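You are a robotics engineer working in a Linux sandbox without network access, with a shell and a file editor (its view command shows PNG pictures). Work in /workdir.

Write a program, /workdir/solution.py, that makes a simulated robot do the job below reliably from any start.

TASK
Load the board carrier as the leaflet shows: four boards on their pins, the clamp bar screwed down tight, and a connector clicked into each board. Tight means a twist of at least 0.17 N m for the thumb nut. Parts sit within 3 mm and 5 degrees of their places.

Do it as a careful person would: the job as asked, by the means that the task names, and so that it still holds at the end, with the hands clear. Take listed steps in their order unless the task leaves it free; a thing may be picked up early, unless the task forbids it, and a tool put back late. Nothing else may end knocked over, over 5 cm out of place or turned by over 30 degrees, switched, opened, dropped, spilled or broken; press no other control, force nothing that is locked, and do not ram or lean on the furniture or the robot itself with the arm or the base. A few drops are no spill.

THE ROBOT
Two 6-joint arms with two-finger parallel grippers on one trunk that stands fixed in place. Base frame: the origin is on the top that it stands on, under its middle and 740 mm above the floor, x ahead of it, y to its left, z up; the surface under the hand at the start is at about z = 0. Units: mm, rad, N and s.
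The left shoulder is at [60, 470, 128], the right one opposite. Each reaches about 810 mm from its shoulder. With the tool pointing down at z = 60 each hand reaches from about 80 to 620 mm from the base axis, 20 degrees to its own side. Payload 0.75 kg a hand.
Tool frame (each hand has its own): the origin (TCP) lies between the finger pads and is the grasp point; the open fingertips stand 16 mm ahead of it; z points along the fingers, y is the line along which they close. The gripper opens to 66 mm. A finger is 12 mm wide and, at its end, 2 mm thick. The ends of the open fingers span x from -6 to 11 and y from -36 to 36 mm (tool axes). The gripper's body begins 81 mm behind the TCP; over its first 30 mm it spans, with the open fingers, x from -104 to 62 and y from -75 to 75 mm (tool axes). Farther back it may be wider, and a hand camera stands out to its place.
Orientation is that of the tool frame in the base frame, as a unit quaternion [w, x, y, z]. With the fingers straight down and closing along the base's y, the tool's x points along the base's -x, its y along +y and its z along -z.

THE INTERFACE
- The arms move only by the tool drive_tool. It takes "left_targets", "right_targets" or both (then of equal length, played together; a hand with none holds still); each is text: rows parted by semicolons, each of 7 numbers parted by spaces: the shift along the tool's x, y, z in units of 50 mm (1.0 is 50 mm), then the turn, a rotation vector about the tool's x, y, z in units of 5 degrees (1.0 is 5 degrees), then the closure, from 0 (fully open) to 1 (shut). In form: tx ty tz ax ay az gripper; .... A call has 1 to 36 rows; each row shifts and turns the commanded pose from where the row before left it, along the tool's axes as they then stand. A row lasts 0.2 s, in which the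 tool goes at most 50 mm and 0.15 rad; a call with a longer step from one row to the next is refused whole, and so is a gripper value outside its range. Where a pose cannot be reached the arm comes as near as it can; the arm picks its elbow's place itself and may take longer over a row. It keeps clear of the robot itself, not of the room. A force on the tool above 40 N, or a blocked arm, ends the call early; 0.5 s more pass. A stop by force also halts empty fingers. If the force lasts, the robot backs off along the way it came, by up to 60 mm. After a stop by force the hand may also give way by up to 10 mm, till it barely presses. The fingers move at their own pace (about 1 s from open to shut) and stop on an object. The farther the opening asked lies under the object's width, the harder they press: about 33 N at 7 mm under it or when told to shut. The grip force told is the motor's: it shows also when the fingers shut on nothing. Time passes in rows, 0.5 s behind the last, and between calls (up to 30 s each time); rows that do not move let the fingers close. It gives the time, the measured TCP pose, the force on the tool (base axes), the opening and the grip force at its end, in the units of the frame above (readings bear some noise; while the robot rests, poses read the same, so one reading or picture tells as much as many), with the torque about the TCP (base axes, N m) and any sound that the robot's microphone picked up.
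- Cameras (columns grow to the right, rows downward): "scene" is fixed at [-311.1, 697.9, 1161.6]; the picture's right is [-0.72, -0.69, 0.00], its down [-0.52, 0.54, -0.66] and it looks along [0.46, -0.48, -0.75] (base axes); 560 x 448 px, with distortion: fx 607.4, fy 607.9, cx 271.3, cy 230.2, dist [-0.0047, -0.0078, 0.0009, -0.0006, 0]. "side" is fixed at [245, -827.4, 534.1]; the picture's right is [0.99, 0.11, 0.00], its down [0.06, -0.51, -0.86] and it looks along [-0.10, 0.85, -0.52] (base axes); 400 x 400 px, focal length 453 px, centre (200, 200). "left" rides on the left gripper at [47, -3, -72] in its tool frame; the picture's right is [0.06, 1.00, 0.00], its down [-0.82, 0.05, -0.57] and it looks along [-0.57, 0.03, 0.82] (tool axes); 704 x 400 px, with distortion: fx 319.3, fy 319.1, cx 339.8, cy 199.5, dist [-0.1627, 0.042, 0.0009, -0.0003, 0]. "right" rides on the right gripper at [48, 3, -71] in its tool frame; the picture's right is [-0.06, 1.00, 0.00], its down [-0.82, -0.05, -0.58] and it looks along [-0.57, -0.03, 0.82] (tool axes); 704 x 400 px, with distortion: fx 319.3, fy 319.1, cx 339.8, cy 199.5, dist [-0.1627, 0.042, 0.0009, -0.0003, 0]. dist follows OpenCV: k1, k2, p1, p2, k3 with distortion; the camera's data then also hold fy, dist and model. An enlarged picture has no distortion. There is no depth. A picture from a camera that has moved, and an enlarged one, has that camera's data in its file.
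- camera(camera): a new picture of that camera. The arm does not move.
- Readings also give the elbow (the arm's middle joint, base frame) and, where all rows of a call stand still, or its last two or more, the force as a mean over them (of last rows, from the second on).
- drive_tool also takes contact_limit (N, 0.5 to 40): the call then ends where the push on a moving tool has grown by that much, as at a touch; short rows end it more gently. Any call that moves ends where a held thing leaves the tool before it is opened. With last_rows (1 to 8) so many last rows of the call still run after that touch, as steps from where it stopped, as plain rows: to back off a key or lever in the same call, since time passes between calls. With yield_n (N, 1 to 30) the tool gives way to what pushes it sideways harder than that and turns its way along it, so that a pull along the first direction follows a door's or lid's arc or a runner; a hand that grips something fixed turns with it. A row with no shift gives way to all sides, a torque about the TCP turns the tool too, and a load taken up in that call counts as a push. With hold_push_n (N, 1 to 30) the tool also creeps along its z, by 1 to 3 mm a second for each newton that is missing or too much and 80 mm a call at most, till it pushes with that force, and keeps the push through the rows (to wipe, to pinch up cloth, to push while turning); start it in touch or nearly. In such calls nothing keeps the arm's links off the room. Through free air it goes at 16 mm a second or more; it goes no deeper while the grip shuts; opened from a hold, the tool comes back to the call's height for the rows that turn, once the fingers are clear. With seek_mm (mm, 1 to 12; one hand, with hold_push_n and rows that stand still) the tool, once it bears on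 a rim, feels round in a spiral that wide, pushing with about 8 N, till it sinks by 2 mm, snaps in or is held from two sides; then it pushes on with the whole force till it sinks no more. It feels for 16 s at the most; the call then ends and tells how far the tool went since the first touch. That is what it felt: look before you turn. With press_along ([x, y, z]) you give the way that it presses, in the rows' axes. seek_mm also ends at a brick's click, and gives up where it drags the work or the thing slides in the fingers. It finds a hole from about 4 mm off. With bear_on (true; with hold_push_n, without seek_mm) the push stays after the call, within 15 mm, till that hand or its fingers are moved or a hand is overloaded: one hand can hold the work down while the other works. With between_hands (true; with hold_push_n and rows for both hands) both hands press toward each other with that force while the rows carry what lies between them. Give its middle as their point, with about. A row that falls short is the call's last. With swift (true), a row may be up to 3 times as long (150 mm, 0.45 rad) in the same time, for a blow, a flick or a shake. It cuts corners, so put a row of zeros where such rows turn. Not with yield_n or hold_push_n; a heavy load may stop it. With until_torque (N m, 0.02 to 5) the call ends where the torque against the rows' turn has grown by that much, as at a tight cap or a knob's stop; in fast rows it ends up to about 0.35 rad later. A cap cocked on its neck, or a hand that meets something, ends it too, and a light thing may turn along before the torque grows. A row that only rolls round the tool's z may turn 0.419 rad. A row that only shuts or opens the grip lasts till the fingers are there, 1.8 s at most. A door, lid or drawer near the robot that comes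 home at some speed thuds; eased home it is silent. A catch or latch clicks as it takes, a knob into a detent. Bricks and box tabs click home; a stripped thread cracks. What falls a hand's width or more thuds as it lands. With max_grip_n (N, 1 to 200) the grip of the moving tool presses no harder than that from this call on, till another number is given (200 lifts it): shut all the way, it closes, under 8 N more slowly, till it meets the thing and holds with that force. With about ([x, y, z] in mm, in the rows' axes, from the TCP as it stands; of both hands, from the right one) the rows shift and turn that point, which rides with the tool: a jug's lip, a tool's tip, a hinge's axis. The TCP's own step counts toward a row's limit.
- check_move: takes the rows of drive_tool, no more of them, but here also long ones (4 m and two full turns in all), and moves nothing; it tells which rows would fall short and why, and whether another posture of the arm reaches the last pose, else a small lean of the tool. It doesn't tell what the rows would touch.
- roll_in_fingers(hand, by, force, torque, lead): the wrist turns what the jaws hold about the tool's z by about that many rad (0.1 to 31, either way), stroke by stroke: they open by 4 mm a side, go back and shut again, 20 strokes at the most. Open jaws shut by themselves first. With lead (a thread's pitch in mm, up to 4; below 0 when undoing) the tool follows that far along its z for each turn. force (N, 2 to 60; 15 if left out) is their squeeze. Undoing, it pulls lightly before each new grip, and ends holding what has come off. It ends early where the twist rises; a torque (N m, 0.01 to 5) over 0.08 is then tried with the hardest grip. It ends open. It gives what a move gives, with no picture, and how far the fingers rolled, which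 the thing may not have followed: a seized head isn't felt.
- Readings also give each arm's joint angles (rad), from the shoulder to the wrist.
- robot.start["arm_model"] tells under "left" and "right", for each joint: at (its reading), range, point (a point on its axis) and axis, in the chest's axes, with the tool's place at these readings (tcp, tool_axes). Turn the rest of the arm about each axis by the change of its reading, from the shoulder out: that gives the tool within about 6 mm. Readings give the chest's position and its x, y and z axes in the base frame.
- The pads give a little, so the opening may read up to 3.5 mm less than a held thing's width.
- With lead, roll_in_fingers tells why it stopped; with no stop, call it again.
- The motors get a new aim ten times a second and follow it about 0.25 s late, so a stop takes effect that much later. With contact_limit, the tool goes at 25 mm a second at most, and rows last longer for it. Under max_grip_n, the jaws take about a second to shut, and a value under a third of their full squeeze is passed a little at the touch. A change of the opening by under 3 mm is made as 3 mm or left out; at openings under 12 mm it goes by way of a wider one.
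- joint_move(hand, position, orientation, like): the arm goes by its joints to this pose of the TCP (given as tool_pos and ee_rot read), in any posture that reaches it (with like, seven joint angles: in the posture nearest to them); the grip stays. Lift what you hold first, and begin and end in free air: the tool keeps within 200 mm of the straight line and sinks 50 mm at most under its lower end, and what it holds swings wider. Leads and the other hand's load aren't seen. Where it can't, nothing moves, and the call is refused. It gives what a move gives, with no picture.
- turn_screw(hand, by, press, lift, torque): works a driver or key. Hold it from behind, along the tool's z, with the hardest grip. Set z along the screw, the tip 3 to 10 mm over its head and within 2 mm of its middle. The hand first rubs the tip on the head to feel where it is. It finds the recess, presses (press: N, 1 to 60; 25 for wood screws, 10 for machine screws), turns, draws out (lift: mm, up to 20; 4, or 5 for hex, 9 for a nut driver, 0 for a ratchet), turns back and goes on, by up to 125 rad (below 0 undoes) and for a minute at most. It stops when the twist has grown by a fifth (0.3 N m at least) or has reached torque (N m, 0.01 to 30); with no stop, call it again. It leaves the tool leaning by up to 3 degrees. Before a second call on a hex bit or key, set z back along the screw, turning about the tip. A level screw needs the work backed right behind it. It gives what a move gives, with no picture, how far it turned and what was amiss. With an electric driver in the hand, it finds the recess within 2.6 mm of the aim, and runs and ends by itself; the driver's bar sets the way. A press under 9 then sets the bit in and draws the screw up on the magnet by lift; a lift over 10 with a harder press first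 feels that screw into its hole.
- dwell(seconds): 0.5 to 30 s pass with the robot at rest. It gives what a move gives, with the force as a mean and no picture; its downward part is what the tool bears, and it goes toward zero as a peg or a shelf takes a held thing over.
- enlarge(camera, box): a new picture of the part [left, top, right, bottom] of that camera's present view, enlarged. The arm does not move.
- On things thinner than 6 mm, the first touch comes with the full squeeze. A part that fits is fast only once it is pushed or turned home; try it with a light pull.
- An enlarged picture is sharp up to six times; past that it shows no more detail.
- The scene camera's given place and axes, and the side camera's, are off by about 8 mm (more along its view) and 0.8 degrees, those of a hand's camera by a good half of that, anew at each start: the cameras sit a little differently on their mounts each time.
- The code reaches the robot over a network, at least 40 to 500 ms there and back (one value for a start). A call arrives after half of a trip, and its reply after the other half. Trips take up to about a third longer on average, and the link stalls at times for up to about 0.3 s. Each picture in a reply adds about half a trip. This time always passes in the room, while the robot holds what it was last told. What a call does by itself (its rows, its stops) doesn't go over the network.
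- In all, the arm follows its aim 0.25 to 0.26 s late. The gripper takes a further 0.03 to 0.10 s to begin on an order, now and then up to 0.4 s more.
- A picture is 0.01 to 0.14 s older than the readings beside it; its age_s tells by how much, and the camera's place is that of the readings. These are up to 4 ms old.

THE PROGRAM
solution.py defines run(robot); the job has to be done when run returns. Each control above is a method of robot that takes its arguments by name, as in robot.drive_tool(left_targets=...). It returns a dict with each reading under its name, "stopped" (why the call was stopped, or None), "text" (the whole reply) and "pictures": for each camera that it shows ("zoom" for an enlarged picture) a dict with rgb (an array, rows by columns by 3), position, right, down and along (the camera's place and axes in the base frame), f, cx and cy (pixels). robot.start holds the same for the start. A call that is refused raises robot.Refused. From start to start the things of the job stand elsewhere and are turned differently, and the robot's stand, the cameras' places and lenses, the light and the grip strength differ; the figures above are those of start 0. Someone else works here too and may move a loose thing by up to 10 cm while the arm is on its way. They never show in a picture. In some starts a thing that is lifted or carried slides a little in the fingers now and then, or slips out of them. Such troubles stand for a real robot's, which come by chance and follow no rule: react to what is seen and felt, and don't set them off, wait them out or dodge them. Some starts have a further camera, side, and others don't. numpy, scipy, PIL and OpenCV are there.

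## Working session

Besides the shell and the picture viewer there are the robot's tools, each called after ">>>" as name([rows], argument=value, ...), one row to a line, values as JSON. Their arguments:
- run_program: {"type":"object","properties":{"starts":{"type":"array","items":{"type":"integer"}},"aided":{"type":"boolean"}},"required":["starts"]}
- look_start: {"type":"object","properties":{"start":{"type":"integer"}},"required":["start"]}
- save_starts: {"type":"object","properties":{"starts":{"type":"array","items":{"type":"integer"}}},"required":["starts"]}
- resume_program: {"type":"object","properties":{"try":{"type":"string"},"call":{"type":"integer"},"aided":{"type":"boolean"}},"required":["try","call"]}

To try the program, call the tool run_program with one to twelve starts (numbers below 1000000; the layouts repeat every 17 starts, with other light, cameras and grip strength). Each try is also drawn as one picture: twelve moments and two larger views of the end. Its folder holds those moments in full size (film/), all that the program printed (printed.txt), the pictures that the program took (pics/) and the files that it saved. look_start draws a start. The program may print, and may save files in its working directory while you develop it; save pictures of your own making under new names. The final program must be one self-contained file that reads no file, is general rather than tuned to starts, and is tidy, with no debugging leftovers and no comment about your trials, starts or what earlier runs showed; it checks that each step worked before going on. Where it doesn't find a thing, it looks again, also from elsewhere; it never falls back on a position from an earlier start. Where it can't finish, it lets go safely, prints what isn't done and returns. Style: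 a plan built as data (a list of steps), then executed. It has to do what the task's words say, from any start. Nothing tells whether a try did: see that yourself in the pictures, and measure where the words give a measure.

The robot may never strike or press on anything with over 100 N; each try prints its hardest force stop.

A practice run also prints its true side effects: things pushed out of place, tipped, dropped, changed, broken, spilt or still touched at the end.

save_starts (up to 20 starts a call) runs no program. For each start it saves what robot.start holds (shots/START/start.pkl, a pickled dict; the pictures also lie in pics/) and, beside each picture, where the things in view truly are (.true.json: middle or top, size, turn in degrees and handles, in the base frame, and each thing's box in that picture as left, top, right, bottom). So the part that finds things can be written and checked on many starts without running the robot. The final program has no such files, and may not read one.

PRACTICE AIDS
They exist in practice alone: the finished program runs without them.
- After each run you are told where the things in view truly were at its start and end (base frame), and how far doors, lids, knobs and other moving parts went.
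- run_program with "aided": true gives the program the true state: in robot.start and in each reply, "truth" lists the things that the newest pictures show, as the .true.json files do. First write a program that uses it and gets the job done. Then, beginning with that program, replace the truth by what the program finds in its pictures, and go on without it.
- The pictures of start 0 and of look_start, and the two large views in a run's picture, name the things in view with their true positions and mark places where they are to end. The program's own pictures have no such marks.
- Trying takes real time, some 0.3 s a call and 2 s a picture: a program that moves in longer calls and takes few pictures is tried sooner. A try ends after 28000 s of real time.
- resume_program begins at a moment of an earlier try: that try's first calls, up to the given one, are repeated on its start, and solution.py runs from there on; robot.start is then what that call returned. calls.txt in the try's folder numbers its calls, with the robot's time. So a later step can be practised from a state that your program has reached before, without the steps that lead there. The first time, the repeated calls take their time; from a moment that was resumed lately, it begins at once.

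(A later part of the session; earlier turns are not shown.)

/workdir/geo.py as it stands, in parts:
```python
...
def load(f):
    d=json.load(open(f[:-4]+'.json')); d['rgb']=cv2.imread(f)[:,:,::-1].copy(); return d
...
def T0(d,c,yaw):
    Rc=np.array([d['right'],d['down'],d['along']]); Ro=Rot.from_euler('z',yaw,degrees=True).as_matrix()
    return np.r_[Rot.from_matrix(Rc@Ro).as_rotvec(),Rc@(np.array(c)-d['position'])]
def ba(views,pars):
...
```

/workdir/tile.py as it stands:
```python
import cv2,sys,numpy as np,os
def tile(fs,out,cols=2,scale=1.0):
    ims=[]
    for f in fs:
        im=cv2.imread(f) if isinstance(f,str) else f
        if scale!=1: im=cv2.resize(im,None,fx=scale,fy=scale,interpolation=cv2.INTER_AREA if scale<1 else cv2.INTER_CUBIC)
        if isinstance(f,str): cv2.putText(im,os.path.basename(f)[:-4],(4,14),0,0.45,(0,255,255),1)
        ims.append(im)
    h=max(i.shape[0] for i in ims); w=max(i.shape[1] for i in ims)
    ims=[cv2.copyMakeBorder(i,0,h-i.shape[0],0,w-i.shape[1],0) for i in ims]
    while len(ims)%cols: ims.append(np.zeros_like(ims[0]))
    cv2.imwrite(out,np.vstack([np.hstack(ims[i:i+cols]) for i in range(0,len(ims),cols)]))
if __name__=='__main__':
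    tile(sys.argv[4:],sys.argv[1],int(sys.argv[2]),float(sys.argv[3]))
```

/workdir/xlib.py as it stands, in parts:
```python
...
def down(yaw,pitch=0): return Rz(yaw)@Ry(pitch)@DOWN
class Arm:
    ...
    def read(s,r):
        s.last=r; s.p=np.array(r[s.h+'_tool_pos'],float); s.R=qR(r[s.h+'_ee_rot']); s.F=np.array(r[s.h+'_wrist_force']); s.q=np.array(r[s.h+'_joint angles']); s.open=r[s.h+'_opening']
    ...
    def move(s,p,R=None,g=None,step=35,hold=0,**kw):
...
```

```bash
cd /workdir; ls runs/005_start10; cat > kin.py <<'E'
import numpy as np,pickle
from scipy.spatial.transform import Rotation as Rot
from scipy.optimize import least_squares
np.set_printoptions(precision=3,suppress=True,linewidth=200)
def qR(q): return Rot.from_quat([q[1],q[2],q[3],q[0]]).as_matrix()
def chain(h):
    y=470 if h=='left' else -470; s=-1 if h=='left' else 1
    P=np.array([[60,y,0],[60,y,0],[119.55,y,300],[119.55,y,600],[119.55,y,600],[119.55,y,600.]])+[0,0,128]
    A=np.array([[0,0,s],[0,1,0],[0,1,0],[0,0,s],[0,1,0],[0,0,s]],float)
    return P,A,np.array([119.55,y,799.8+128])
def fk(h,q,jac=False):
    P,A,t=chain(h); R=np.eye(3); o=np.zeros(3); ps=[];ax=[]
    for j in range(6):
        p=R@P[j]+o; a=R@A[j]; r=Rot.from_rotvec(a*q[j]).as_matrix()
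        R=r@R; o=r@(o-p)+p; ps.append(p); ax.append(a)
    t=R@t+o
    if jac: return t,R,np.array([np.r_[np.cross(a,t-p),a] for a,p in zip(ax,ps)]).T
    return t,R
def ik(h,p,R,q):
    q=np.array(q,float)
    for i in range(10):
        t,r,J=fk(h,q,True); q=q+np.linalg.solve(J,np.r_[p-t,Rot.from_matrix(R@r.T).as_rotvec()])
    return q
def q6(r,h): return np.delete(np.array(r[h+'_joint angles']),2)
E
python3 - <<'E'
from kin import *
import matplotlib
E
python3 - <<'E'
from kin import *
for run in ('005_start10','005_start14'):
  D=pickle.load(open(f'runs/{run}/log.pkl','rb'))
  for h in ('right','left'):
    E=[];X=[];Y=[]
    for e in D['log']:
        if e['h']!=h: continue
        r=e['r']; q=q6(r,h); t,R,J=fk(h,q,True)
        E.append(np.r_[t-r[h+'_tool_pos'],np.degrees(Rot.from_matrix(R@qR(r[h+'_ee_rot']).T).as_rotvec())])
        qc=ik(h,e['cp'],e['cR'],q); J=J.copy(); J[:3]/=1000
        tau=J.T@np.r_[r[h+'_wrist_force'],r[h+'_wrist_torque']]
        X.append(qc-q);Y.append(tau)
        if run=='005_start10' and h=='right' and (e['tag']=='cal' or e['tag'] in('step0','step2')): print(e['tag'],np.round((qc-q)*1000,0),np.round(q*1000,0),np.round(tau,2),np.array(r[h+'_tool_pos'])-e['cp'])
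    E=np.array(E);X=np.array(X);Y=np.array(Y)
    print(run,h,'fk err',E.mean(0),E.std(0))
    for j in range(6): print(j,'K',np.polyfit(X[:,j],Y[:,j],1),'range',np.percentile(X[:,j]*1000,[2,10,90,98]))
E
```

```text
calls.txt
film
film.png
log.pkl
pics
printed.txt
solution.py
cal [ 2.  5. -6.  5.  6. -7.] [1004.  344. 1450.   70. 1738.  194.] [ 0.01  0.57  1.6  -0.13  0.67  0.01] [ 1.004 -1.86   0.189]
cal [ -0.   7. -10.   8.  -2.   3.] [1016.  414. 1412.  122. 1609.  414.] [-0.11  0.36  1.64 -0.26  1.13 -0.04] [-0.045 -3.238  0.917]
cal [ -1. -15.  11.   1. -13.  -1.] [1002.  148. 1737.  -51. 1377. -435.] [ 0.21 -0.38 -2.07  0.1  -1.11  0.02] [-0.071  0.827 -2.313]
cal [  3. -13.   6.  -3.  -9.   9.] [1206.  112. 1868.  -99. 1035.  583.] [ 0.14  0.22 -1.28  0.05 -0.86  0.02] [ 1.208 -0.381 -3.38 ]
cal [ -6.  -6.   5.   5.   3. -10.] [ 834. -175. 1988.   35. 1272. -613.] [ 0.06 -0.31 -1.43  0.01 -0.87 -0.02] [0.542 2.27  0.216]
cal [  2.  12. -20.   3.  10.   4.] [1063.  148. 1550.  -38. 1552. -311.] [ 0.28  0.29  1.44  0.21  0.79 -0.02] [-0.848 -3.759 -1.362]
cal [  5.  -8.  10.   1. -13.   7.] [1094. -154. 2098.  -58. 1035.  290.] [ 0.15 -0.23 -1.78  0.06 -0.97  0.02] [ 1.749 -0.199 -0.229]
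cal [ -6.   9. -12.   8.   6. -13.] [  829.   145.  1885.   232.  1005. -1159.] [ 0.72  0.43  1.57  0.07  0.8  -0.03] [-2.32  -1.422  0.079]
cal [  1.   8. -12.   5.   7.   5.] [1073.  429. 1154.  -33. 1888.  -91.] [0.24 0.12 1.41 0.11 1.   0.  ] [ 0.434 -1.773 -0.009]
cal [  3. -20.  10.   7.  -7.   7.] [1101.  225. 1503.   21. 1522.  284.] [-0.01  0.04 -1.69 -0.09 -1.24 -0.01] [ 2.896  0.386 -5.524]
cal [-3.  7.  9. -0. -1. -7.] [1058.  286. 1541.  -59. 1581. -195.] [-0.33 -0.52 -0.51 -0.15 -0.08  0.04] [0.124 2.989 5.012]
cal [ -2. -22.  13.   8. -12.   4.] [ 909.  293. 1491.  307. 1503. 1168.] [-0.35 -0.05 -1.83  0.08 -1.23 -0.04] [ 1.021  0.472 -5.434]
cal [  0. -12.   3.   3.  -3.  -0.] [1401.   -5. 1936. -267. 1143. 1309.] [-0.   -0.06 -1.55 -0.17 -0.88  0.02] [ 0.924  0.481 -2.887]
cal [ -6. -11. -14.  10.   8.  -7.] [1300.  -19. 1862. -113. 1264. 1115.] [-0.1   1.05  0.72 -0.   -0.19  0.02] [-0.409 -1.548 -7.605]
cal [-2.  8. -8. 11.  2.  1.] [1143.  279. 1466.   61. 1417. 1258.] [ 0.19  0.44  1.26 -0.02  0.66 -0.03] [ 0.795 -2.029  1.39 ]
cal [  3. -22.  -2.   6.  -3.  12.] [1028.  255. 1442.  202. 1491. 1459.] [-0.22  1.03  0.46 -0.22 -0.33  0.01] [  2.062  -0.768 -10.271]
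cal [ -1. -17.  11.   2.  -5.  -7.] [1012.   12. 1829.   17. 1223. -192.] [-0.26  0.2  -1.19 -0.08 -0.88  0.04] [ 0.796  2.079 -3.157]
cal [-1.  6. -3.  7. -4.  7.] [1023.  337. 1443.  305. 1431. 1318.] [ 0.31  0.04  1.31 -0.12  1.02 -0.02] [-0.001 -2.308  1.273]
cal [ -0. -15.   5.   6.  -1.  -0.] [1056.  147. 1813.   30. 1059. -246.] [-0.16 -0.07 -1.7  -0.08 -1.02 -0.01] [ 1.452  0.45  -3.922]
cal [  5. -16.   6.   4.   1.   3.] [1250.  -21. 1941. -136. 1086.  726.] [ 0.06  0.18 -1.08  0.01 -0.9   0.01] [ 2.954  1.495 -3.201]
cal [  4.   7. -10.   0.   3.   1.] [ 969.   19. 1773.   -9. 1388. -215.] [ 0.26  0.12  1.39  0.09  0.77 -0.03] [-0.047 -2.814  0.05 ]
cal [  0.   1.  16.   7. -12.   0.] [1063.  108. 1780.   70. 1340.  670.] [-0.13 -0.61 -0.88 -0.11 -0.13 -0.01] [2.695 1.114 5.038]
step0 [-5.  8. -6.  2. -5. -1.] [1051.  347. 1541.   -2. 1258. 1047.] [0.66 0.44 1.9  0.33 1.24 0.01] [-2.7 -1.7  1.8]
step0 [-3.  7. -6.  2. -4. -3.] [1045.  351. 1536.   -2. 1258. 1045.] [ 0.37  0.64  1.71  0.18  0.95 -0.01] [-2.4 -1.4  1.6]
step0 [-4.  5. -5.  2. -2. -4.] [1042.  356. 1529.   -2. 1258. 1042.] [0.57 0.46 1.76 0.29 1.05 0.03] [-1.6 -0.7  1.4]
step0 [-3.  3. -3.  2.  0. -4.] [1037.  361. 1522.   -2. 1258. 1038.] [0.23 0.69 2.05 0.17 1.09 0.02] [-1.1  0.   0.8]
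step0 [-3.  7. -6.  2.  2. -5.] [1033.  361. 1520.   -2. 1258. 1035.] [0.38 0.35 1.39 0.23 0.75 0.03] [-1.3 -0.5  1. ]
step0 [-3.  4. -4.  2. -0. -4.] [1030.  367. 1513.   -2. 1262. 1031.] [0.28 0.61 1.71 0.18 0.88 0.03] [-1.4 -0.2  1.3]
step0 [-2.  6. -4.  2. -0. -3.] [1025.  368. 1508.   -2. 1264. 1026.] [0.47 0.56 1.78 0.22 0.94 0.03] [-0.6 -0.7  1.8]
step0 [-4.  6. -5.  2.  1. -4.] [1023.  372. 1503.   -2. 1265. 1023.] [0.34 0.22 1.66 0.19 1.02 0.  ] [-1.4 -0.5  1.3]
step0 [-0.  2.  1.  2. -1. -0.] [1023.  372. 1503.   -2. 1265. 1023.] [ 0.12 -0.42 -0.51  0.11 -0.13  0.04] [ 0.7 -0.4  1.4]
step0 [ 4. -3.  6.  2. -3.  4.] [1023.  374. 1503.   -2. 1265. 1023.] [-0.43 -0.6  -0.75 -0.16 -0.22  0.04] [ 2.7 -0.4  1.3]
step0 [ 4. -4.  6.  2. -4.  4.] [1026.  372. 1508.   -2. 1264. 1026.] [ 0.02 -0.64 -1.32  0.02 -0.56  0.01] [ 2.7 -0.3  0. ]
step0 [ 4. -8.  6.  2. -6.  3.] [1030.  372. 1513.   -2. 1264. 1031.] [ 0.08 -0.48 -1.49  0.05 -0.78 -0.  ] [ 2.6 -0.8 -1.7]
step0 [  5. -11.   7.   2.  -4.   3.] [1033.  372. 1517.   -2. 1260. 1035.] [ 0.02 -0.6  -1.69  0.07 -0.84  0.03] [ 2.8 -0.4 -3.1]
step0 [  5. -14.   8.   2.  -6.   4.] [1037.  372. 1522.   -2. 1260. 1038.] [-0.14 -0.23 -1.62 -0.06 -0.97 -0.02] [ 2.7 -0.6 -3.8]
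step0 [  6. -17.   8.   3.  -4.   4.] [1040.  372. 1527.   -3. 1257. 1042.] [ 0.17 -0.38 -1.65  0.06 -0.93 -0.01] [ 3.3 -0.9 -5.2]
step0 [  5. -21.   9.   3.  -4.   5.] [1045.  372. 1531.   -3. 1255. 1045.] [ 0.2   0.21 -1.36  0.11 -1.01 -0.02] [ 2.6 -0.2 -6. ]
step0 [  5. -20.   8.   3.  -6.   5.] [1049.  368. 1536.   -3. 1255. 1049.] [-0.25 -0.13 -1.8  -0.06 -1.17 -0.  ] [ 2.9 -0.4 -6.3]
step0 [  4. -23.  10.   3.  -4.   4.] [1054.  368. 1539.   -3. 1251. 1054.] [-0.25  0.1  -1.95 -0.05 -1.37  0.02] [ 2.3  0.3 -7.2]
step0 [  3. -23.   9.   3.  -4.   2.] [1058.  365. 1545.   -3. 1250. 1059.] [ 0.04 -0.48 -2.25  0.02 -1.32 -0.  ] [ 2.4 -0.1 -7.1]
step0 [  4. -22.   9.   3.  -4.   2.] [1061.  361. 1550.   -3. 1248. 1063.] [-0.2   0.53 -1.41 -0.01 -1.14  0.06] [ 2.9 -0.4 -7.1]
step0 [  6. -20.  11.   3.  -6.   3.] [1063.  356. 1553.   -3. 1248. 1066.] [ 0.3   0.02 -1.59  0.17 -1.11 -0.  ] [ 3.4 -0.2 -5.7]
step0 [  3. -18.   6.   3.  -2.   1.] [1070.  351. 1562.   -3. 1243. 1072.] [-0.5   0.41 -1.53 -0.17 -1.23 -0.  ] [ 2.3 -0.9 -6.4]
step0 [  4. -17.   7.   3.  -4.   4.] [1073.  347. 1566.   -3. 1243. 1073.] [-0.01 -0.11 -1.92  0.03 -1.26 -0.  ] [ 2.7 -0.4 -5.8]
step0 [  3. -19.   6.   3.  -4.   3.] [1079.  346. 1571.   -3. 1241. 1079.] [-0.35  0.58 -1.23 -0.11 -1.11 -0.  ] [ 2.1  0.  -6.1]
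step0 [ -2. -16.   2.   3.  -2.  -2.] [1079.  346. 1571.   -3. 1241. 1079.] [-0.09 -0.04 -1.39  0.01 -0.9  -0.  ] [ 0.  -0.1 -5.9]
step0 [ -4. -13.  -3.   3.  -0.  -6.] [1077.  346. 1571.   -3. 1241. 1079.] [-0.07  0.53 -0.19  0.07 -0.36  0.04] [-1.6 -0.4 -6. ]
step0 [ -4. -10.  -7.   3.   1.  -4.] [1073.  346. 1571.   -3. 1241. 1073.] [-0.04  1.    1.23  0.07  0.38  0.06] [-1.9 -1.4 -5.9]
step0 [-3. -7. -7.  3.  3. -5.] [1068.  346. 1566.   -3. 1241. 1070.] [-0.03  0.73  0.99  0.04  0.27  0.03] [-0.8 -1.2 -4.3]
step0 [-4. -4. -6.  3.  5. -5.] [1065.  346. 1560.   -3. 1241. 1066.] [0.3  0.82 1.6  0.16 0.69 0.02] [-1.1 -0.7 -3.1]
step0 [-3. -1. -6.  3.  3. -5.] [1061.  346. 1555.   -3. 1244. 1063.] [-0.42 -0.08  1.12 -0.22  0.75 -0.03] [-1.  -0.6 -1.3]
step0 [-4.  2. -6.  3.  5. -4.] [1058.  346. 1550.   -3. 1244. 1058.] [0.23 0.89 2.11 0.1  1.01 0.  ] [-1.2 -0.3 -0.2]
step0 [-4.  4. -5.  3.  3. -4.] [1054.  347. 1545.   -3. 1248. 1054.] [0.31 0.52 1.87 0.17 1.04 0.03] [-1.5  0.1  0.5]
step2 [ 3.  3. -5.  3.  4.  3.] [1047.  346. 1541.   -3. 1253. 1047.] [-0.16  0.56  1.7  -0.09  0.89 -0.02] [ 1.4 -1.7  0.2]
step2 [ 3.  1. -0.  3.  0.  3.] [1047.  346. 1532.   -3. 1262. 1047.] [-0.05  0.2   1.25 -0.03  0.71 -0.03] [ 1.4 -0.9  0.7]
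step2 [ 3. -1. -4.  3.  3.  3.] [1047.  346. 1532.   -3. 1265. 1047.] [ 0.    0.39  0.86  0.02  0.36 -0.01] [ 1.1 -1.7 -1.5]
step2 [ 3. -3. -7.  3.  2.  3.] [1047.  346. 1531.   -3. 1272. 1047.] [ 0.02  1.09  1.7   0.01  0.64 -0.02] [ 0.9 -1.9 -2.9]
step2 [ 3. -5. -7.  3.  2.  3.] [1047.  346. 1527.   -3. 1278. 1047.] [-0.21  0.84  1.27 -0.1   0.44 -0.01] [ 0.9 -2.1 -3.7]
step2 [ 3. -7. -6.  3.  3.  3.] [1047.  346. 1522.   -3. 1283. 1047.] [ 0.05  1.06  1.24  0.    0.33 -0.05] [ 0.7 -2.3 -4.5]
step2 [ 3. -9. -3.  3. -0.  3.] [1047.  346. 1515.   -3. 1292. 1047.] [-0.11  0.94  1.12 -0.03  0.28 -0.01] [ 1.1 -1.5 -4.3]
step2 [  3. -10.  -7.   3.   3.   3.] [1047.  346. 1515.   -3. 1295. 1047.] [-0.22  0.73  0.96 -0.09  0.24  0.01] [ 0.9 -1.8 -6. ]
step2 [ 3. -9. -1.  3. -3.  3.] [1047.  346. 1513.   -3. 1295. 1047.] [-0.33  0.62  0.39 -0.13  0.06  0.02] [ 1.  -1.7 -3.8]
step2 [ 3. -7.  3.  3. -6.  3.] [1047.  346. 1513.   -3. 1292. 1047.] [-0.29 -0.27 -0.44 -0.13 -0.08  0.02] [ 1.3 -1.  -1.8]
step2 [ 3. -5.  5.  3. -3.  3.] [1047.  346. 1515.   -3. 1283. 1047.] [-0.03 -0.44 -1.34 -0.01 -0.67 -0.  ] [ 1.8 -0.4 -0.1]
step2 [ 3. -3.  4.  3. -4.  3.] [1047.  346. 1520.   -3. 1278. 1047.] [-0.11 -0.15 -0.77 -0.02 -0.39  0.02] [ 1.7 -0.6  0.8]
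step2 [ 3. -1.  8.  3. -6.  3.] [1047.  346. 1520.   -3. 1274. 1047.] [-0.13 -0.45 -0.38 -0.02  0.03 -0.  ] [2.2 0.3 2.5]
step2 [ 3.  1. 10.  3. -5.  3.] [1047.  346. 1522.   -3. 1267. 1047.] [-0.3  -0.96 -0.83 -0.08 -0.06  0.03] [2.2 0.6 3.9]
step2 [ 3.  3. 11.  3. -7.  3.] [1047.  346. 1525.   -3. 1264. 1047.] [-0.15 -0.6  -0.49 -0.09  0.02 -0.01] [2.3 0.9 4.8]
step2 [ 3.  5. 11.  3. -6.  3.] [1047.  346. 1529.   -3. 1257. 1047.] [ 0.24 -0.69 -0.65  0.09 -0.05  0.01] [2.3 1.  5.4]
step2 [ 3.  4. 11.  3. -5.  3.] [1047.  349. 1532.   -3. 1250. 1047.] [ 0.29 -0.41 -0.53  0.14 -0.11 -0.  ] [2.5 1.1 5.3]
step2 [ 3.  7.  6.  3. -5.  3.] [1047.  349. 1541.   -3. 1244. 1047.] [ 0.03 -0.93 -0.76 -0.02  0.   -0.03] [1.8 0.4 5.1]
step2 [ 1.  7.  9.  3. -6.  1.] [1049.  351. 1541.   -3. 1239. 1049.] [-0.23 -0.66 -0.66 -0.15 -0.08 -0.02] [2.  0.6 5.7]
step2 [ 1.  6.  8.  3. -5.  1.] [1049.  354. 1546.   -3. 1232. 1049.] [ 0.06 -0.84 -1.05  0.03 -0.28 -0.01] [1.9 0.8 4.8]
step2 [ 1.  6.  8.  3. -5.  1.] [1049.  356. 1550.   -3. 1227. 1049.] [ 0.18 -1.04 -1.03  0.07 -0.17 -0.  ] [2.2 0.6 4.7]
step2 [ 1.  7.  9.  3. -6.  1.] [1049.  358. 1552.   -3. 1222. 1049.] [-0.17 -1.27 -0.81 -0.09  0.08 -0.01] [2.1 0.6 5.2]
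step2 [ 1.  4. 11.  3. -5.  1.] [1049.  363. 1553.   -3. 1215. 1049.] [-0.2  -0.51 -0.62 -0.1  -0.12 -0.05] [2.5 1.3 4.7]
step2 [ 1.  4. 11.  3. -7.  1.] [1049.  365. 1557.   -3. 1211. 1049.] [-0.08 -0.64 -0.37 -0.03  0.11 -0.02] [2.2 1.3 5.3]
step2 [ 1.  2.  7.  3. -1.  1.] [1049.  365. 1557.   -3. 1211. 1049.] [ 0.64 -0.45 -0.18  0.28  0.06  0.03] [2.1 1.2 3. ]
step2 [ 1. -0.  4.  3.  3.  1.] [1049.  365. 1557.   -3. 1213. 1049.] [-0.16 -0.22  0.11 -0.06  0.08  0.03] [1.9 0.8 0.9]
step2 [ 1. -3.  1.  3.  4.  1.] [1049.  365. 1557.   -3. 1218. 1049.] [ 0.19  0.38  0.19  0.08 -0.12  0.03] [ 1.7  0.1 -1. ]
step2 [ 1. -5. -3.  3.  0.  1.] [1049.  365. 1557.   -3. 1227. 1049.] [ 0.01  0.73  0.33 -0.04 -0.2  -0.04] [ 0.8 -1.5 -3. ]
step2 [ 1. -7. -7.  3.  4.  1.] [1049.  365. 1557.   -3. 1229. 1049.] [-0.14  0.89  0.76 -0.07  0.05  0.02] [ 0.5 -1.9 -4.9]
step2 [ 1. -9. -5.  3.  2.  1.] [1049.  365. 1552.   -3. 1237. 1049.] [0.04 0.98 1.4  0.01 0.44 0.  ] [ 0.4 -1.7 -5.3]
step2 [  1. -12.  -5.   3.   1.   1.] [1049.  365. 1548.   -3. 1244. 1049.] [-0.04  0.63  0.6  -0.03  0.02 -0.01] [ 0.4 -2.  -6.3]
step2 [  1. -14.  -3.   3.   1.   1.] [1049.  365. 1543.   -3. 1250. 1049.] [-0.34  1.14  0.83 -0.13 -0.05  0.03] [ 0.3 -1.9 -7. ]
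005_start10 right fk err [-0.091  0.004 -0.193 -0.003  0.074  0.05 ] [0.262 0.253 0.31  0.067 0.058 0.048]
0 K [-28.798   0.052] range [-5.543 -3.551  4.697  5.911]
1 K [-1.551  0.143] range [-22.863 -20.471   7.038   8.639]
2 K [-159.986    0.194] range [-12.005  -8.226  10.615  12.138]
3 K [-16.076   0.069] range [0.532 2.    4.7   8.435]
4 K [115.144   0.109] range [-12.2    -6.021   3.687   6.436]
5 K [-1.258  0.004] range [-7.441 -4.479  4.434  7.438]
005_start10 left fk err [-0.023  0.032 -0.1    0.     0.036 -0.051] [0.279 0.23  0.359 0.069 0.061 0.06 ]
0 K [-15.812   0.039] range [-4.326 -3.026  4.058  5.129]
1 K [10.29   0.268] range [-22.895 -20.646   9.184  12.548]
2 K [-168.181   -0.082] range [-16.987 -11.694  10.602  12.959]
3 K [-2.71  0.01] range [-3.01   2.     3.082  7.966]
4 K [129.68    0.133] range [-10.008  -8.136   6.146   9.156]
5 K [-1.897  0.002] range [-6.389 -2.267  5.165  6.174]
005_start14 right fk err [-0.082 -0.007 -0.103  0.003  0.055  0.043] [0.239 0.212 0.311 0.061 0.064 0.061]
0 K [-16.688   0.047] range [-4.858 -1.816  5.126  5.706]
1 K [-10.672   0.063] range [-22.53  -20.643   7.486  11.164]
2 K [-146.207    0.274] range [-12.657  -6.823  10.739  13.036]
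3 K [-9.972  0.005] range [-3.    -3.     1.535  5.712]
4 K [96.741  0.011] range [-6.855 -5.183  4.229  7.578]
5 K [-1.159  0.005] range [-10.293  -3.33    4.401   5.962]
005_start14 left fk err [-0.168 -0.023 -0.153  0.016  0.042 -0.043] [0.31  0.229 0.365 0.063 0.067 0.055]
0 K [-1.016  0.051] range [-4.947 -2.979  5.232  6.907]
1 K [7.007 0.247] range [-24.528 -22.77    8.22   10.111]
2 K [-156.6     -0.018] range [-13.771  -8.931  10.621  13.136]
3 K [-4.73  0.04] range [-0.257  2.     5.    11.242]
4 K [120.215  -0.098] range [-10.87   -5.884   4.23    7.792]
5 K [-1.711  0.007] range [-10.078  -2.38    8.441  10.   ]Traceback (most recent call last):
  File "<stdin>", line 2, in <module>
ModuleNotFoundError: No module named 'matplotlib'
```

```bash
cd /workdir; mkdir -p src; cat > src/a_base.py <<'E'
import cv2
import numpy as np
from scipy.spatial import ConvexHull
from scipy.spatial.transform import Rotation


# ---------------------------------------------------------------- poses (4 x 4, mm)

def pose(xyz=(0, 0, 0), yaw=0.0, turn=None):
    """A pose from a place and either a yaw in degrees or a rotation matrix."""
    T = np.eye(4)
    T[:3, :3] = spin([0, 0, np.radians(yaw)]) if turn is None else turn
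    T[:3, 3] = xyz
    return T


def spin(vector):
    return cv2.Rodrigues(np.asarray(vector, float))[0]


def spin_vector(R):
    return Rotation.from_matrix(R).as_rotvec()


def inverse(T):
    return pose(-T[:3, :3].T @ T[:3, 3], turn=T[:3, :3].T)


def apply(T, points):
    return np.asarray(points, float) @ T[:3, :3].T + T[:3, 3]


def twist(step):
    """The pose of a small step: three shifts and a rotation vector."""
    return pose(step[:3], turn=spin(step[3:]))


def untwist(T):
    return np.r_[T[:3, 3], spin_vector(T[:3, :3])]


def yaw_of(T):
    return np.degrees(np.arctan2(T[1, 0], T[0, 0]))


def tilt_of(T):
    return np.degrees(np.arccos(np.clip(T[2, 2], -1, 1)))


def wrap(degrees):
    return (degrees + 180) % 360 - 180


def norm(v, axis=None):
    return np.linalg.norm(v, axis=axis)


def spread(shift, turn):
    """Standard deviations of a pose, from mm and degrees."""
    return np.r_[np.broadcast_to(shift, 3), np.radians(np.broadcast_to(turn, 3))]

E
cat > src/b_shape.py <<'E'

# ---------------------------------------------------------------- shapes

def block(x, y, z, bevel=0.0):
    """Corners of a box with the given spans and bevelled edges."""
    return np.array([[x[i] + bevel * (1 - 2 * i) * (axis != 0), y[j] + bevel * (1 - 2 * j) * (axis != 1),
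                      z[k] + bevel * (1 - 2 * k) * (axis != 2)]
                     for i in (0, 1) for j in (0, 1) for k in (0, 1) for axis in range(3 if bevel else 1)], float)


def ring(x, y, z, radius, sides=24):
    a = np.arange(sides) * 2 * np.pi / sides
    return np.c_[x + radius * np.cos(a), y + radius * np.sin(a), np.full(sides, float(z))]


def rod(x, y, *levels):
    """Corners of an upright round solid from (height, radius) pairs."""
    return np.vstack([ring(x, y, z, radius) for z, radius in levels])


class Shape:
    """Convex solids and flat marks, as points along their edges and as things that hide."""

    def __init__(self, solids=(), marks=(), step=2.0):
        self.solids, self.planes, rows = list(solids), [], [np.zeros((0, 13))]
        for corners in solids:
            hull = ConvexHull(corners)
            self.planes.append(np.unique(hull.equations.round(4), axis=0))
            for i, face in enumerate(hull.simplices):
                for k, j in enumerate(hull.neighbors[i]):
                    n1, n2 = hull.equations[i, :3], hull.equations[j, :3]
                    if j > i and n1 @ n2 < 0.9999:
                        rows.append(self._edge(*corners[np.delete(face, k)], n1, n2, step))
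        up = np.array([0, 0, 1.0])
        for loop in marks:
            rows += [self._edge(a, b, up, up, step) for a, b in zip(loop, np.roll(loop, -1, axis=0))]
        self.rows = np.vstack(rows)

    @staticmethod
    def _edge(a, b, n1, n2, step):
        length = norm(b - a)
        count = max(1, int(round(length / step)))
        points = a + (np.arange(count)[:, None] + 0.5) / count * (b - a)
        rest = np.r_[(b - a) / length, n1, n2, length / count]
        return np.c_[points, np.tile(rest, (count, 1))]

    def moved(self, T):
        shape, R = Shape(), T[:3, :3]
        shape.solids = [apply(T, s) for s in self.solids]
        shape.planes = [np.c_[p[:, :3] @ R.T, p[:, 3] - p[:, :3] @ R.T @ T[:3, 3]] for p in self.planes]
        shape.rows = np.c_[apply(T, self.rows[:, :3]),
                           (self.rows[:, 3:12].reshape(-1, 3) @ R.T).reshape(-1, 9), self.rows[:, 12]]
        return shape

    def __add__(self, other):
        shape = Shape()
        shape.solids, shape.planes = self.solids + other.solids, self.planes + other.planes
        shape.rows = np.vstack([self.rows, other.rows])
        return shape

    def hides(self, eye, points, grow=-0.1):
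        """Which of the points lie behind or inside a solid, as seen from the eye."""
        hidden = np.zeros(len(points), bool)
        rays = points - eye
        unit = rays / norm(rays, 1)[:, None]
        for corners, planes in zip(self.solids, self.planes):
            middle = corners.mean(0)
            radius = norm(corners - middle, 1).max() + abs(grow)
            near = np.flatnonzero(norm(np.cross(unit, middle - eye), 1) < radius)
            rate = rays[near] @ planes[:, :3].T
            rate[np.abs(rate) < 1e-9] = 1e-9
            at = (grow - planes[:, 3] - planes[:, :3] @ eye) / rate
            enter = np.where(rate < 0, at, 0).max(1, initial=0)
            hidden[near] |= enter < np.where(rate > 0, at, 1).min(1, initial=1)
        return hidden

    def edges(self, eye):
        """The edge points that show from the eye, as rows of point, direction and length."""
        rows = self.rows
        rays = eye - rows[:, :3]
        faces = [(rays * rows[:, k:k + 3]).sum(1) > 0 for k in (6, 9)]
        bend = (rows[:, 6:9] * rows[:, 9:12]).sum(1)
        rounded = (bend > 0.9) & (bend < 0.9999)
        rows = rows[np.where(rounded, faces[0] ^ faces[1], faces[0] | faces[1])]
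        return rows[~self.hides(eye, rows[:, :3])][:, [0, 1, 2, 3, 4, 5, 12]]

E
cat > src/c_view.py <<'E'

# ---------------------------------------------------------------- pictures

class View:
    """One picture with its lens. Poses given to it are in the camera's frame."""

    def __init__(self, picture, screen=None):
        self.rgb = picture["rgb"].astype(np.float32)
        self.size = np.array(self.rgb.shape[1::-1])
        self.focal = np.array([picture["f"], picture.get("fy", picture["f"])])
        self.centre = np.array([picture["cx"], picture["cy"]]) - 0.5
        self.dist = np.array(picture.get("dist", np.zeros(5)), float)
        axes = np.array([picture["right"], picture["down"], picture["along"]]).T
        self.told = pose(picture["position"], turn=Rotation.from_matrix(axes).as_matrix())
        self.screen = screen or Shape()
        self.tone = cv2.GaussianBlur(np.sqrt(self.rgb + 12) * 16, (0, 0), 0.7)

    def project(self, points):
        depth = np.maximum(points[..., 2], 1e-3)
        x, y = np.clip(points[..., 0] / depth, -3, 3), np.clip(points[..., 1] / depth, -3, 3)
        k1, k2, p1, p2 = self.dist[:4]
        r = x * x + y * y
        s = 1 + k1 * r + k2 * r * r
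        bent = np.stack([x * s + 2 * p1 * x * y + p2 * (r + 2 * x * x),
                         y * s + p1 * (r + 2 * y * y) + 2 * p2 * x * y], -1)
        return bent * self.focal + self.centre

    def inside(self, pixels, margin=2):
        return np.all((pixels > margin) & (pixels < self.size - 1 - margin), axis=-1)

    def sample(self, image, pixels):
        return cv2.remap(image, pixels.astype(np.float32), None, cv2.INTER_LINEAR, borderMode=cv2.BORDER_REPLICATE)

    def edges(self, shape, T):
        """The shape's edge points that show in this picture, in the shape's frame."""
        rows = shape.edges(inverse(T)[:3, 3])
        points = apply(T, rows[:, :3])
        rows = rows[self.inside(self.project(points), 3) & (points[:, 2] > 20)]
        return rows[~self.screen.hides(np.zeros(3), apply(T, rows[:, :3]), 0.0)]

    def across(self, rows, T):
        """Pixels of edge points, their unit normals, and the pixels per mm along the edge."""
        pixels = self.project(apply(T, rows[:, :3]))
        along = (self.project(apply(T, rows[:, :3] + 0.1 * rows[:, 3:6])) - pixels) * 10
        scale = np.maximum(norm(along, 1), 1e-6)
        return pixels, along[:, ::-1] * [-1, 1] / scale[:, None], scale

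    def steps(self, pixels, normals, reach):
        """Strength of the picture's steps at whole-pixel offsets along the normals."""
        offsets = np.arange(-reach - 2, reach + 3)
        line = pixels[:, None] + normals[:, None] * offsets[:, None]
        side = (normals[:, ::-1] * [1.5, -1.5])[:, None]
        tone = sum(self.sample(self.tone, line + k * side) for k in (-1, 0, 1)) / 3
        return norm(tone[:, 2:] - tone[:, :-2], 2) / np.sqrt(3)

    def match(self, rows, T, reach):
        """For each edge point, the offset in pixels to the step that suits it best, and its strength."""
        pixels, normals, scale = self.across(rows, T)
        power = self.steps(pixels, normals, reach)
        before, mid, after = power[:, :-2], power[:, 1:-1], power[:, 2:]
        peak = (mid > before) & (mid >= after)
        offsets = np.arange(-reach, reach + 1) + np.where(
            peak, 0.5 * (before - after) / np.minimum(before - 2 * mid + after, -1e-6), 0)
        merit = peak * mid / (mid + 25) * np.exp(-0.5 * (offsets / (0.6 * reach)) ** 2)
        pick = np.arange(len(rows)), merit.argmax(1)
        return pixels, normals, scale, offsets[pick], (mid * peak)[pick]


class Fit:
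    """A shape's pose in the camera, what the edges alone tell of it, and the share of edges found."""

    def __init__(self, T, information, found, length):
        self.T, self.information, self.found, self.length = T, information, found, length


def fit_edges(views, shape, guess, doubt, reach_mm=(3, 2, 1.2, 0.7, 0.5), start=None):
    """Pull a shape's edges onto the steps of pictures from one place; doubt is the guess's covariance."""
    T = guess if start is None else start
    prior = np.linalg.inv(doubt)
    information, found, length = np.zeros((6, 6)), 0.0, 0.0
    for stage, mm in enumerate(reach_mm):
        if stage in (0, len(reach_mm) - 2):
            shown = [view.edges(shape, T) for view in views]
        parts = []
        for view, rows in zip(views, shown):
            if len(rows) < 4:
                continue
            points = apply(T, rows[:, :3])
            per_mm = view.focal[0] / np.median(points[:, 2])
            reach = int(np.clip(round(mm * per_mm), 2, 30))
            pixels, normals, scale, offsets, power = view.match(rows, T, reach)
            slope = np.stack([((view.project(points + 0.1 * T[:3, k]) - pixels) * normals).sum(1) * 10
                              for k in range(3)], 1)
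            seen = rows[:, 6] * np.minimum(1, scale / per_mm)
            sigma = np.hypot(0.35, 0.06 * per_mm)
            parts.append(np.c_[slope, np.cross(rows[:, :3], slope), offsets, power ** 2 / (power ** 2 + 36),
                               seen, np.full(len(rows), sigma), np.full(len(rows), max(0.3 * reach, 1.5 * sigma))])
        if not parts:
            return Fit(T, np.zeros((6, 6)), 0.0, 0.0)
        data = np.vstack(parts)
        J, (offsets, strength, seen, sigma, width) = data[:, :6], data[:, 6:].T
        off, step = untwist(inverse(guess) @ T), np.zeros(6)
        for _ in range(5):
            agree = strength / (1 + ((offsets - J @ step) / width) ** 2) ** 2
            weight = agree * seen / 6 / np.maximum(sigma, width / 1.5) ** 2
            information = J.T @ (J * weight[:, None])
            step = np.linalg.solve(information + prior, J.T @ (weight * offsets) - prior @ off)
        T = T @ twist(step)
        length = seen.sum()
        found = (strength * seen * (np.abs(offsets - J @ step) < 2.2 * sigma)).sum() / length
    return Fit(T, information, found, length)

E
cat > dev.py <<'E'
import sys,json,glob,pickle,os,time
def loadsrc(names,g):
    for n in names: exec(compile(open(n).read(),n,'exec'),g)
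loadsrc(sorted(glob.glob('/workdir/src/*.py')),globals())
from tile import tile
np.set_printoptions(precision=2,suppress=True,linewidth=200)
def loadpic(f):
    d=json.load(open(f[:-4]+'.json')); d['rgb']=cv2.imread(f)[:,:,::-1].copy(); return d
def draw(view,items,scale=1,gain=1.0):
    im=np.clip(view.rgb[:,:,::-1]*gain,0,255).astype(np.uint8).copy()
    if scale!=1: im=cv2.resize(im,None,fx=scale,fy=scale,interpolation=cv2.INTER_CUBIC)
    for k,(shape,T) in enumerate(items):
        rows=view.edges(shape,T)
        if len(rows)==0: continue
        px=view.project(apply(T,rows[:,:3]))
        for p in (px+0.5)*scale-0.5:
            x,y=int(round(p[0])),int(round(p[1]))
            im[max(y,0):y+1,max(x,0):x+1]=[(0,0,255),(0,255,0),(255,0,255),(0,255,255)][k%4]
    return im
E
cat > gfit.py <<'E'
from dev import *
from scipy.optimize import least_squares
def gfit(mk,pars,views,free,rounds=4,reach=1.0):
    """views: list of (View,T). fit dims + poses"""
    pars=dict(pars); Ts=[T for _,T in views]
    for it in range(rounds):
        sh=mk(**pars); D=[]
        for n in free:
            s2=mk(**{**pars,n:pars[n]+1e-3})
            # match rows by nearest
            from scipy.spatial import cKDTree
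            key=lambda r:np.c_[r[:,:3],np.abs(r[:,3:6])*0.3]
            d,i=cKDTree(key(s2.rows)).query(key(sh.rows)); dd=(s2.rows[i,:3]-sh.rows[:,:3])/1e-3; dd[d>0.02]=0; D.append(dd)
        tree=cKDTree(sh.rows[:,:3])
        H=np.eye(len(free))*0.5; g=np.zeros(len(free)); fs=[]
        for k,(v,_) in enumerate(views):
            f=fit_edges([v],sh,Ts[k],np.diag(spread(10,5)**2),reach_mm=(reach,0.7*reach,0.5,0.4) if it==0 else (0.6,0.4,0.4)); Ts[k]=T=f.T; fs.append(round(f.found,2))
            rows=v.edges(sh,T); idx=tree.query(rows[:,:3])[1]; pts=apply(T,rows[:,:3]); per=v.focal[0]/np.median(pts[:,2])
            px,nr,sc,off,pw=v.match(rows,T,max(2,int(per*(0.9 if it<rounds-2 else 0.5))))
            sl=np.stack([((v.project(pts+0.1*T[:3,a])-px)*nr).sum(1)*10 for a in range(3)],1)
            J=np.c_[sl,np.cross(rows[:,:3],sl)]; G=np.stack([(sl*d[idx]).sum(1) for d in D],1)
            sg=np.hypot(0.35,0.06*per); w=pw**2/(pw**2+36)*rows[:,6]/sg**2/(1+(off/(3*sg))**2)**2
            A=J.T@(J*w[:,None])+np.eye(6)*1e-3; B=J.T@(G*w[:,None])
            H+=G.T@(G*w[:,None])-B.T@np.linalg.solve(A,B); g+=G.T@(w*off)-B.T@np.linalg.solve(A,J.T@(w*off))
        st=np.linalg.solve(H,g)
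        for n,s in zip(free,st): pars[n]+=s
    print({n:(round(float(pars[n]),2),round(float(s),2)) for n,s in zip(free,np.sqrt(np.diag(np.linalg.inv(H))))},fs)
    return pars,Ts
E
cat > t1.py <<'E'
from gfit import *
import geo
def carrier(p=60,a=20,y0=-25,y1=23,h=31,t=24,px=18,py0=-23,py1=-1,ph=36.7,sx=132.5,sy=12,sh=41.6,sr=6,bv=0.5,bx=136,by=-41,br=5,st=63,tr=3,pr=1.5,t0=8,pb=1.0):
    S=[block((-150,150),(-55,55),(t0,t),pb)];M=[]
    for k in (-1.5,-.5,.5,1.5):
        S.append(block((k*p-a,k*p+a),(y0,y1),(t-bv,h),bv))
        for x,y in ((-px,py0),(px,py1)): S.append(rod(k*p+x,y,(h,pr),(ph-2.5,pr),(ph,0.8)))
    for s in (-1,1):
        S+= [rod(s*sx,sy,(t,sr),(sh,sr)),rod(s*sx,sy,(sh,tr),(st-1.5,tr),(st,1.8))]
        M.append(ring(s*bx,by,t,br))
    return Shape(S,M,1.0)
if __name__=='__main__':
    src=open('geo.py').read().split("if __name__=='__main__':")[1]
    import textwrap; calls=[]
    def ba(v,p):
        P=geo.ba(v,p); calls.append([(a[0],twist(np.r_[x[3:],x[:3]])) for a,x in zip(v,P)]); return P
    import io,contextlib
    with contextlib.redirect_stdout(io.StringIO()): exec(textwrap.dedent(src))
    pickle.dump(calls,open('geo_poses.pkl','wb'))
    vs=[(View(loadpic(f)),T) for f,T in calls[0]]
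    import inspect; P0={k:v.default for k,v in inspect.signature(carrier).parameters.items()}
    P,Ts=gfit(carrier,P0,vs,'a y0 y1 h t py0 py1 ph sx sy sh sr bx by br tr pr bv t0 pb'.split(),6)
    sh=carrier(**P)
    tile([draw(v,[(sh,T)],1,1.5) for (v,_),T in zip(vs[:4],Ts)],'v/a.png',2)
E
time python3 t1.py
```

```text
{'a': (19.99, 0.01), 'y0': (-24.67, 0.02), 'y1': (23.54, 0.02), 'h': (30.36, 0.03), 't': (23.67, 0.03), 'py0': (-22.75, 0.03), 'py1': (-0.6, 0.02), 'ph': (36.86, 0.04), 'sx': (132.67, 0.01), 'sy': (12.5, 0.02), 'sh': (41.92, 0.03), 'sr': (6.1, 0.01), 'bx': (135.76, 0.02), 'by': (-40.18, 0.03), 'br': (5.1, 0.02), 'tr': (2.93, 0.01), 'pr': (1.28, 0.01), 'bv': (0.02, 0.01), 't0': (6.86, 0.08), 'pb': (0.51, 0.01)} [np.float64(0.5), np.float64(0.62), np.float64(0.5), np.float64(0.53), np.float64(0.5)]
real	0m12.393s
user	0m15.526s
sys	0m0.136s
```

View /workdir/v/a.png

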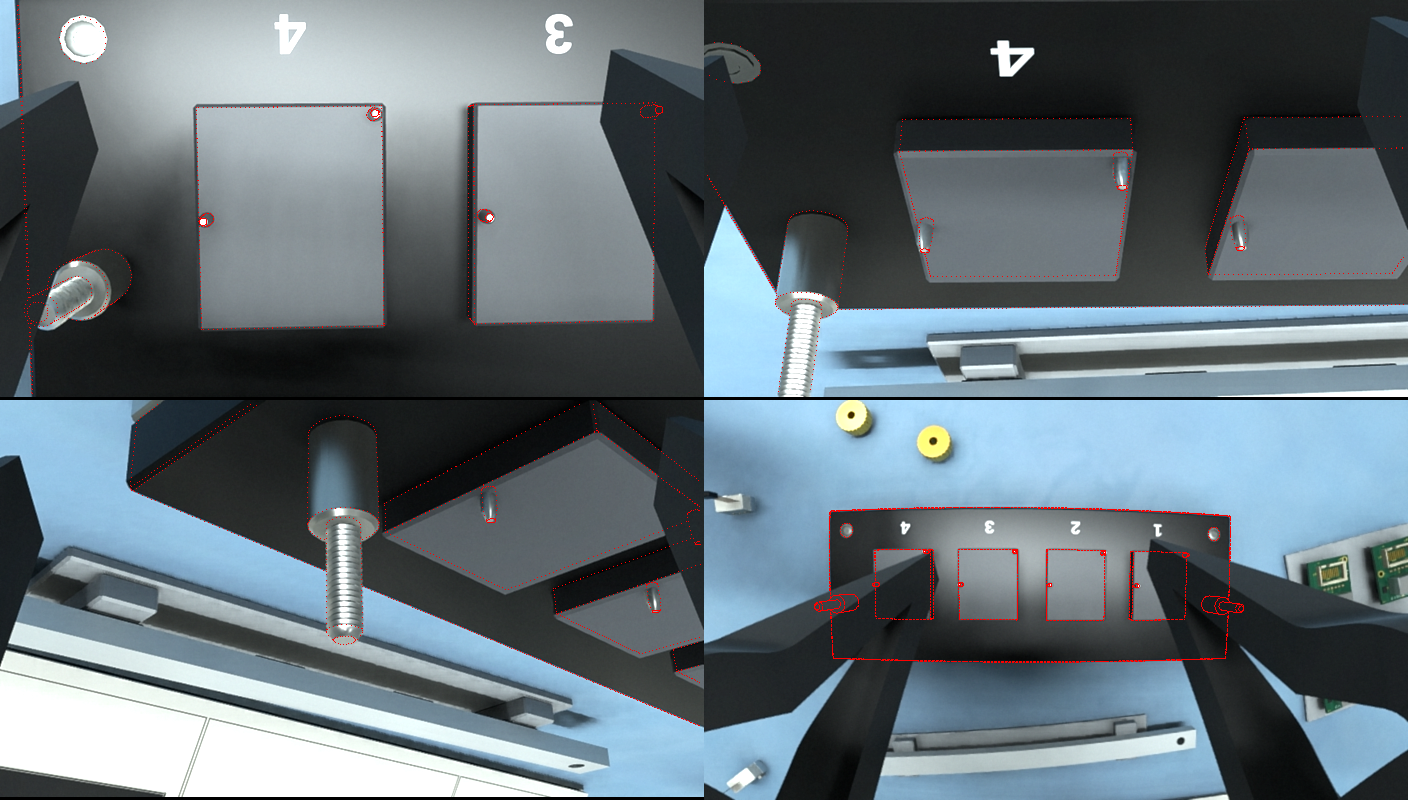

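```bash
cd /workdir; cat > solution.py <<'E'
import sys; sys.path.insert(0,'/workdir')
from xlib import *
import io,contextlib
def run(robot):
    L=Arm(robot,'left'); R=Arm(robot,'right'); log=[]
    with contextlib.redirect_stdout(io.StringIO()):
        R.move([300,-450,90],down(0,10))
        for g in (0,0.33,0.64,1):
            R.move(R.cp,g=g,hold=5); r=robot.camera(camera='right'); log.append({k:v for k,v in r.items() if k not in('text','truth')})
        R.move([250,-90,200],down(0,0),g=0.0)
        R.move([250,-20,200],down(0,0),g=0.0)
        L.move([250,190,190],down(-90,-30))
        robot.camera(camera='left')
        R.move([250,-20,200],down(90,0),g=0.0)
        robot.camera(camera='left')
        R.move([250,-20,200],down(-45,0),g=0.0)
        robot.camera(camera='left')
        R.move([250,-20,200],down(-90,0),g=0.0)
        robot.camera(camera='left')
        robot.camera(camera='scene')
    pickle.dump(log,open('log.pkl','wb'))
E
```

```text
(no output)
```

>>> run_program(starts=[11], aided=true)

```text
start 11: the program ran to its end; ended at 28 s after 20 calls; force stops 0; side effects: none; picture: runs/006_start11/film.png
truly, at the start (base frame, mm): board carrier middle [296.0, -1.0, 31.0], turned -93.0 degrees; sensor board middle [306.0, 289.0, 17.0], turned -95.0 degrees; sensor board middle [297.0, 215.0, 17.0], turned -100.0 degrees; sensor board middle [389.0, 279.0, 17.0], turned -98.0 degrees; sensor board middle [380.0, 205.0, 17.0], turned -94.0 degrees; clamp bar middle [394.0, -36.0, 17.0], turned -91.0 degrees; sensor connector middle [356.0, -213.0, 19.0], turned -103.0 degrees; sensor connector middle [478.0, -240.0, 19.0], turned -15.0 degrees; sensor connector middle [110.0, -262.0, 19.0], turned -113.0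 degrees; sensor connector middle [266.0, -225.0, 19.0], turned 78.0 degrees; thumb nut middle [401.0, -357.0, 7.0], turned 32.0 degrees; thumb nut middle [537.0, -240.0, 7.0], turned -45.0 degrees; carrier leaflet middle [568.0, 48.0, 133.0], turned -86.0 degrees; bar rest middle [394.0, -36.0, 6.0], turned -91.0 degrees; board rest middle [343.0, 247.0, 6.0], turned -97.0 degrees; red scrap tray middle [315.0, 460.0, 15.0], turned -90.0 degrees
truly, at the end (base frame, mm): board carrier middle [296.0, -1.0, 31.0], turned -93.0 degrees; sensor board middle [306.0, 289.0, 17.0], turned -95.0 degrees; sensor board middle [297.0, 215.0, 17.0], turned -100.0 degrees; sensor board middle [389.0, 279.0, 17.0], turned -98.0 degrees; sensor board middle [380.0, 205.0, 17.0], turned -94.0 degrees; clamp bar middle [394.0, -36.0, 17.0], turned -91.0 degrees; sensor connector middle [356.0, -213.0, 19.0], turned -103.0 degrees; sensor connector middle [478.0, -240.0, 19.0], turned -15.0 degrees; sensor connector middle [110.0, -262.0, 19.0], turned -113.0 degrees; sensor connector middle [266.0, -225.0, 19.0], turned 78.0 degrees; thumb nut middle [401.0, -357.0, 7.0], turned 32.0 degrees; thumb nut middle [537.0, -240.0, 7.0], turned -45.0 degrees; board rest middle [343.0, 247.0, 6.0], turned -97.0 degrees; bar rest middle [394.0, -36.0, 6.0], turned -91.0 degrees; red scrap tray middle [315.0, 460.0, 15.0], turned -90.0 degrees; carrier leaflet middle [568.0, 48.0, 133.0], turned -86.0 degrees
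```

```bash
cd /workdir; python3 - <<'E'
from dev import *
fs=sorted(glob.glob('runs/006_start11/pics/*_right.png'))[1:]+sorted(glob.glob('runs/006_start11/pics/*_left.png'))[1:]
g=lambda f:(255*(cv2.imread(f)/255.)**0.6).astype(np.uint8)
tile([g(f) for f in fs],'v/a.png',2)
for e in pickle.load(open('runs/006_start11/log.pkl','rb')):
    v=View(e['pictures']['right']); q=e['right_ee_rot']; T=pose(e['right_tool_pos'],turn=Rotation.from_quat([*q[1:],q[0]]).as_matrix())
    print(e['right_opening'],e['right_finger_force'],untwist(inverse(T)@v.told)*[1,1,1,57.3,57.3,57.3])
E
```

```text
Traceback (most recent call last):
  File "<stdin>", line 6, in <module>
KeyError: 'right_ee_rot'
```

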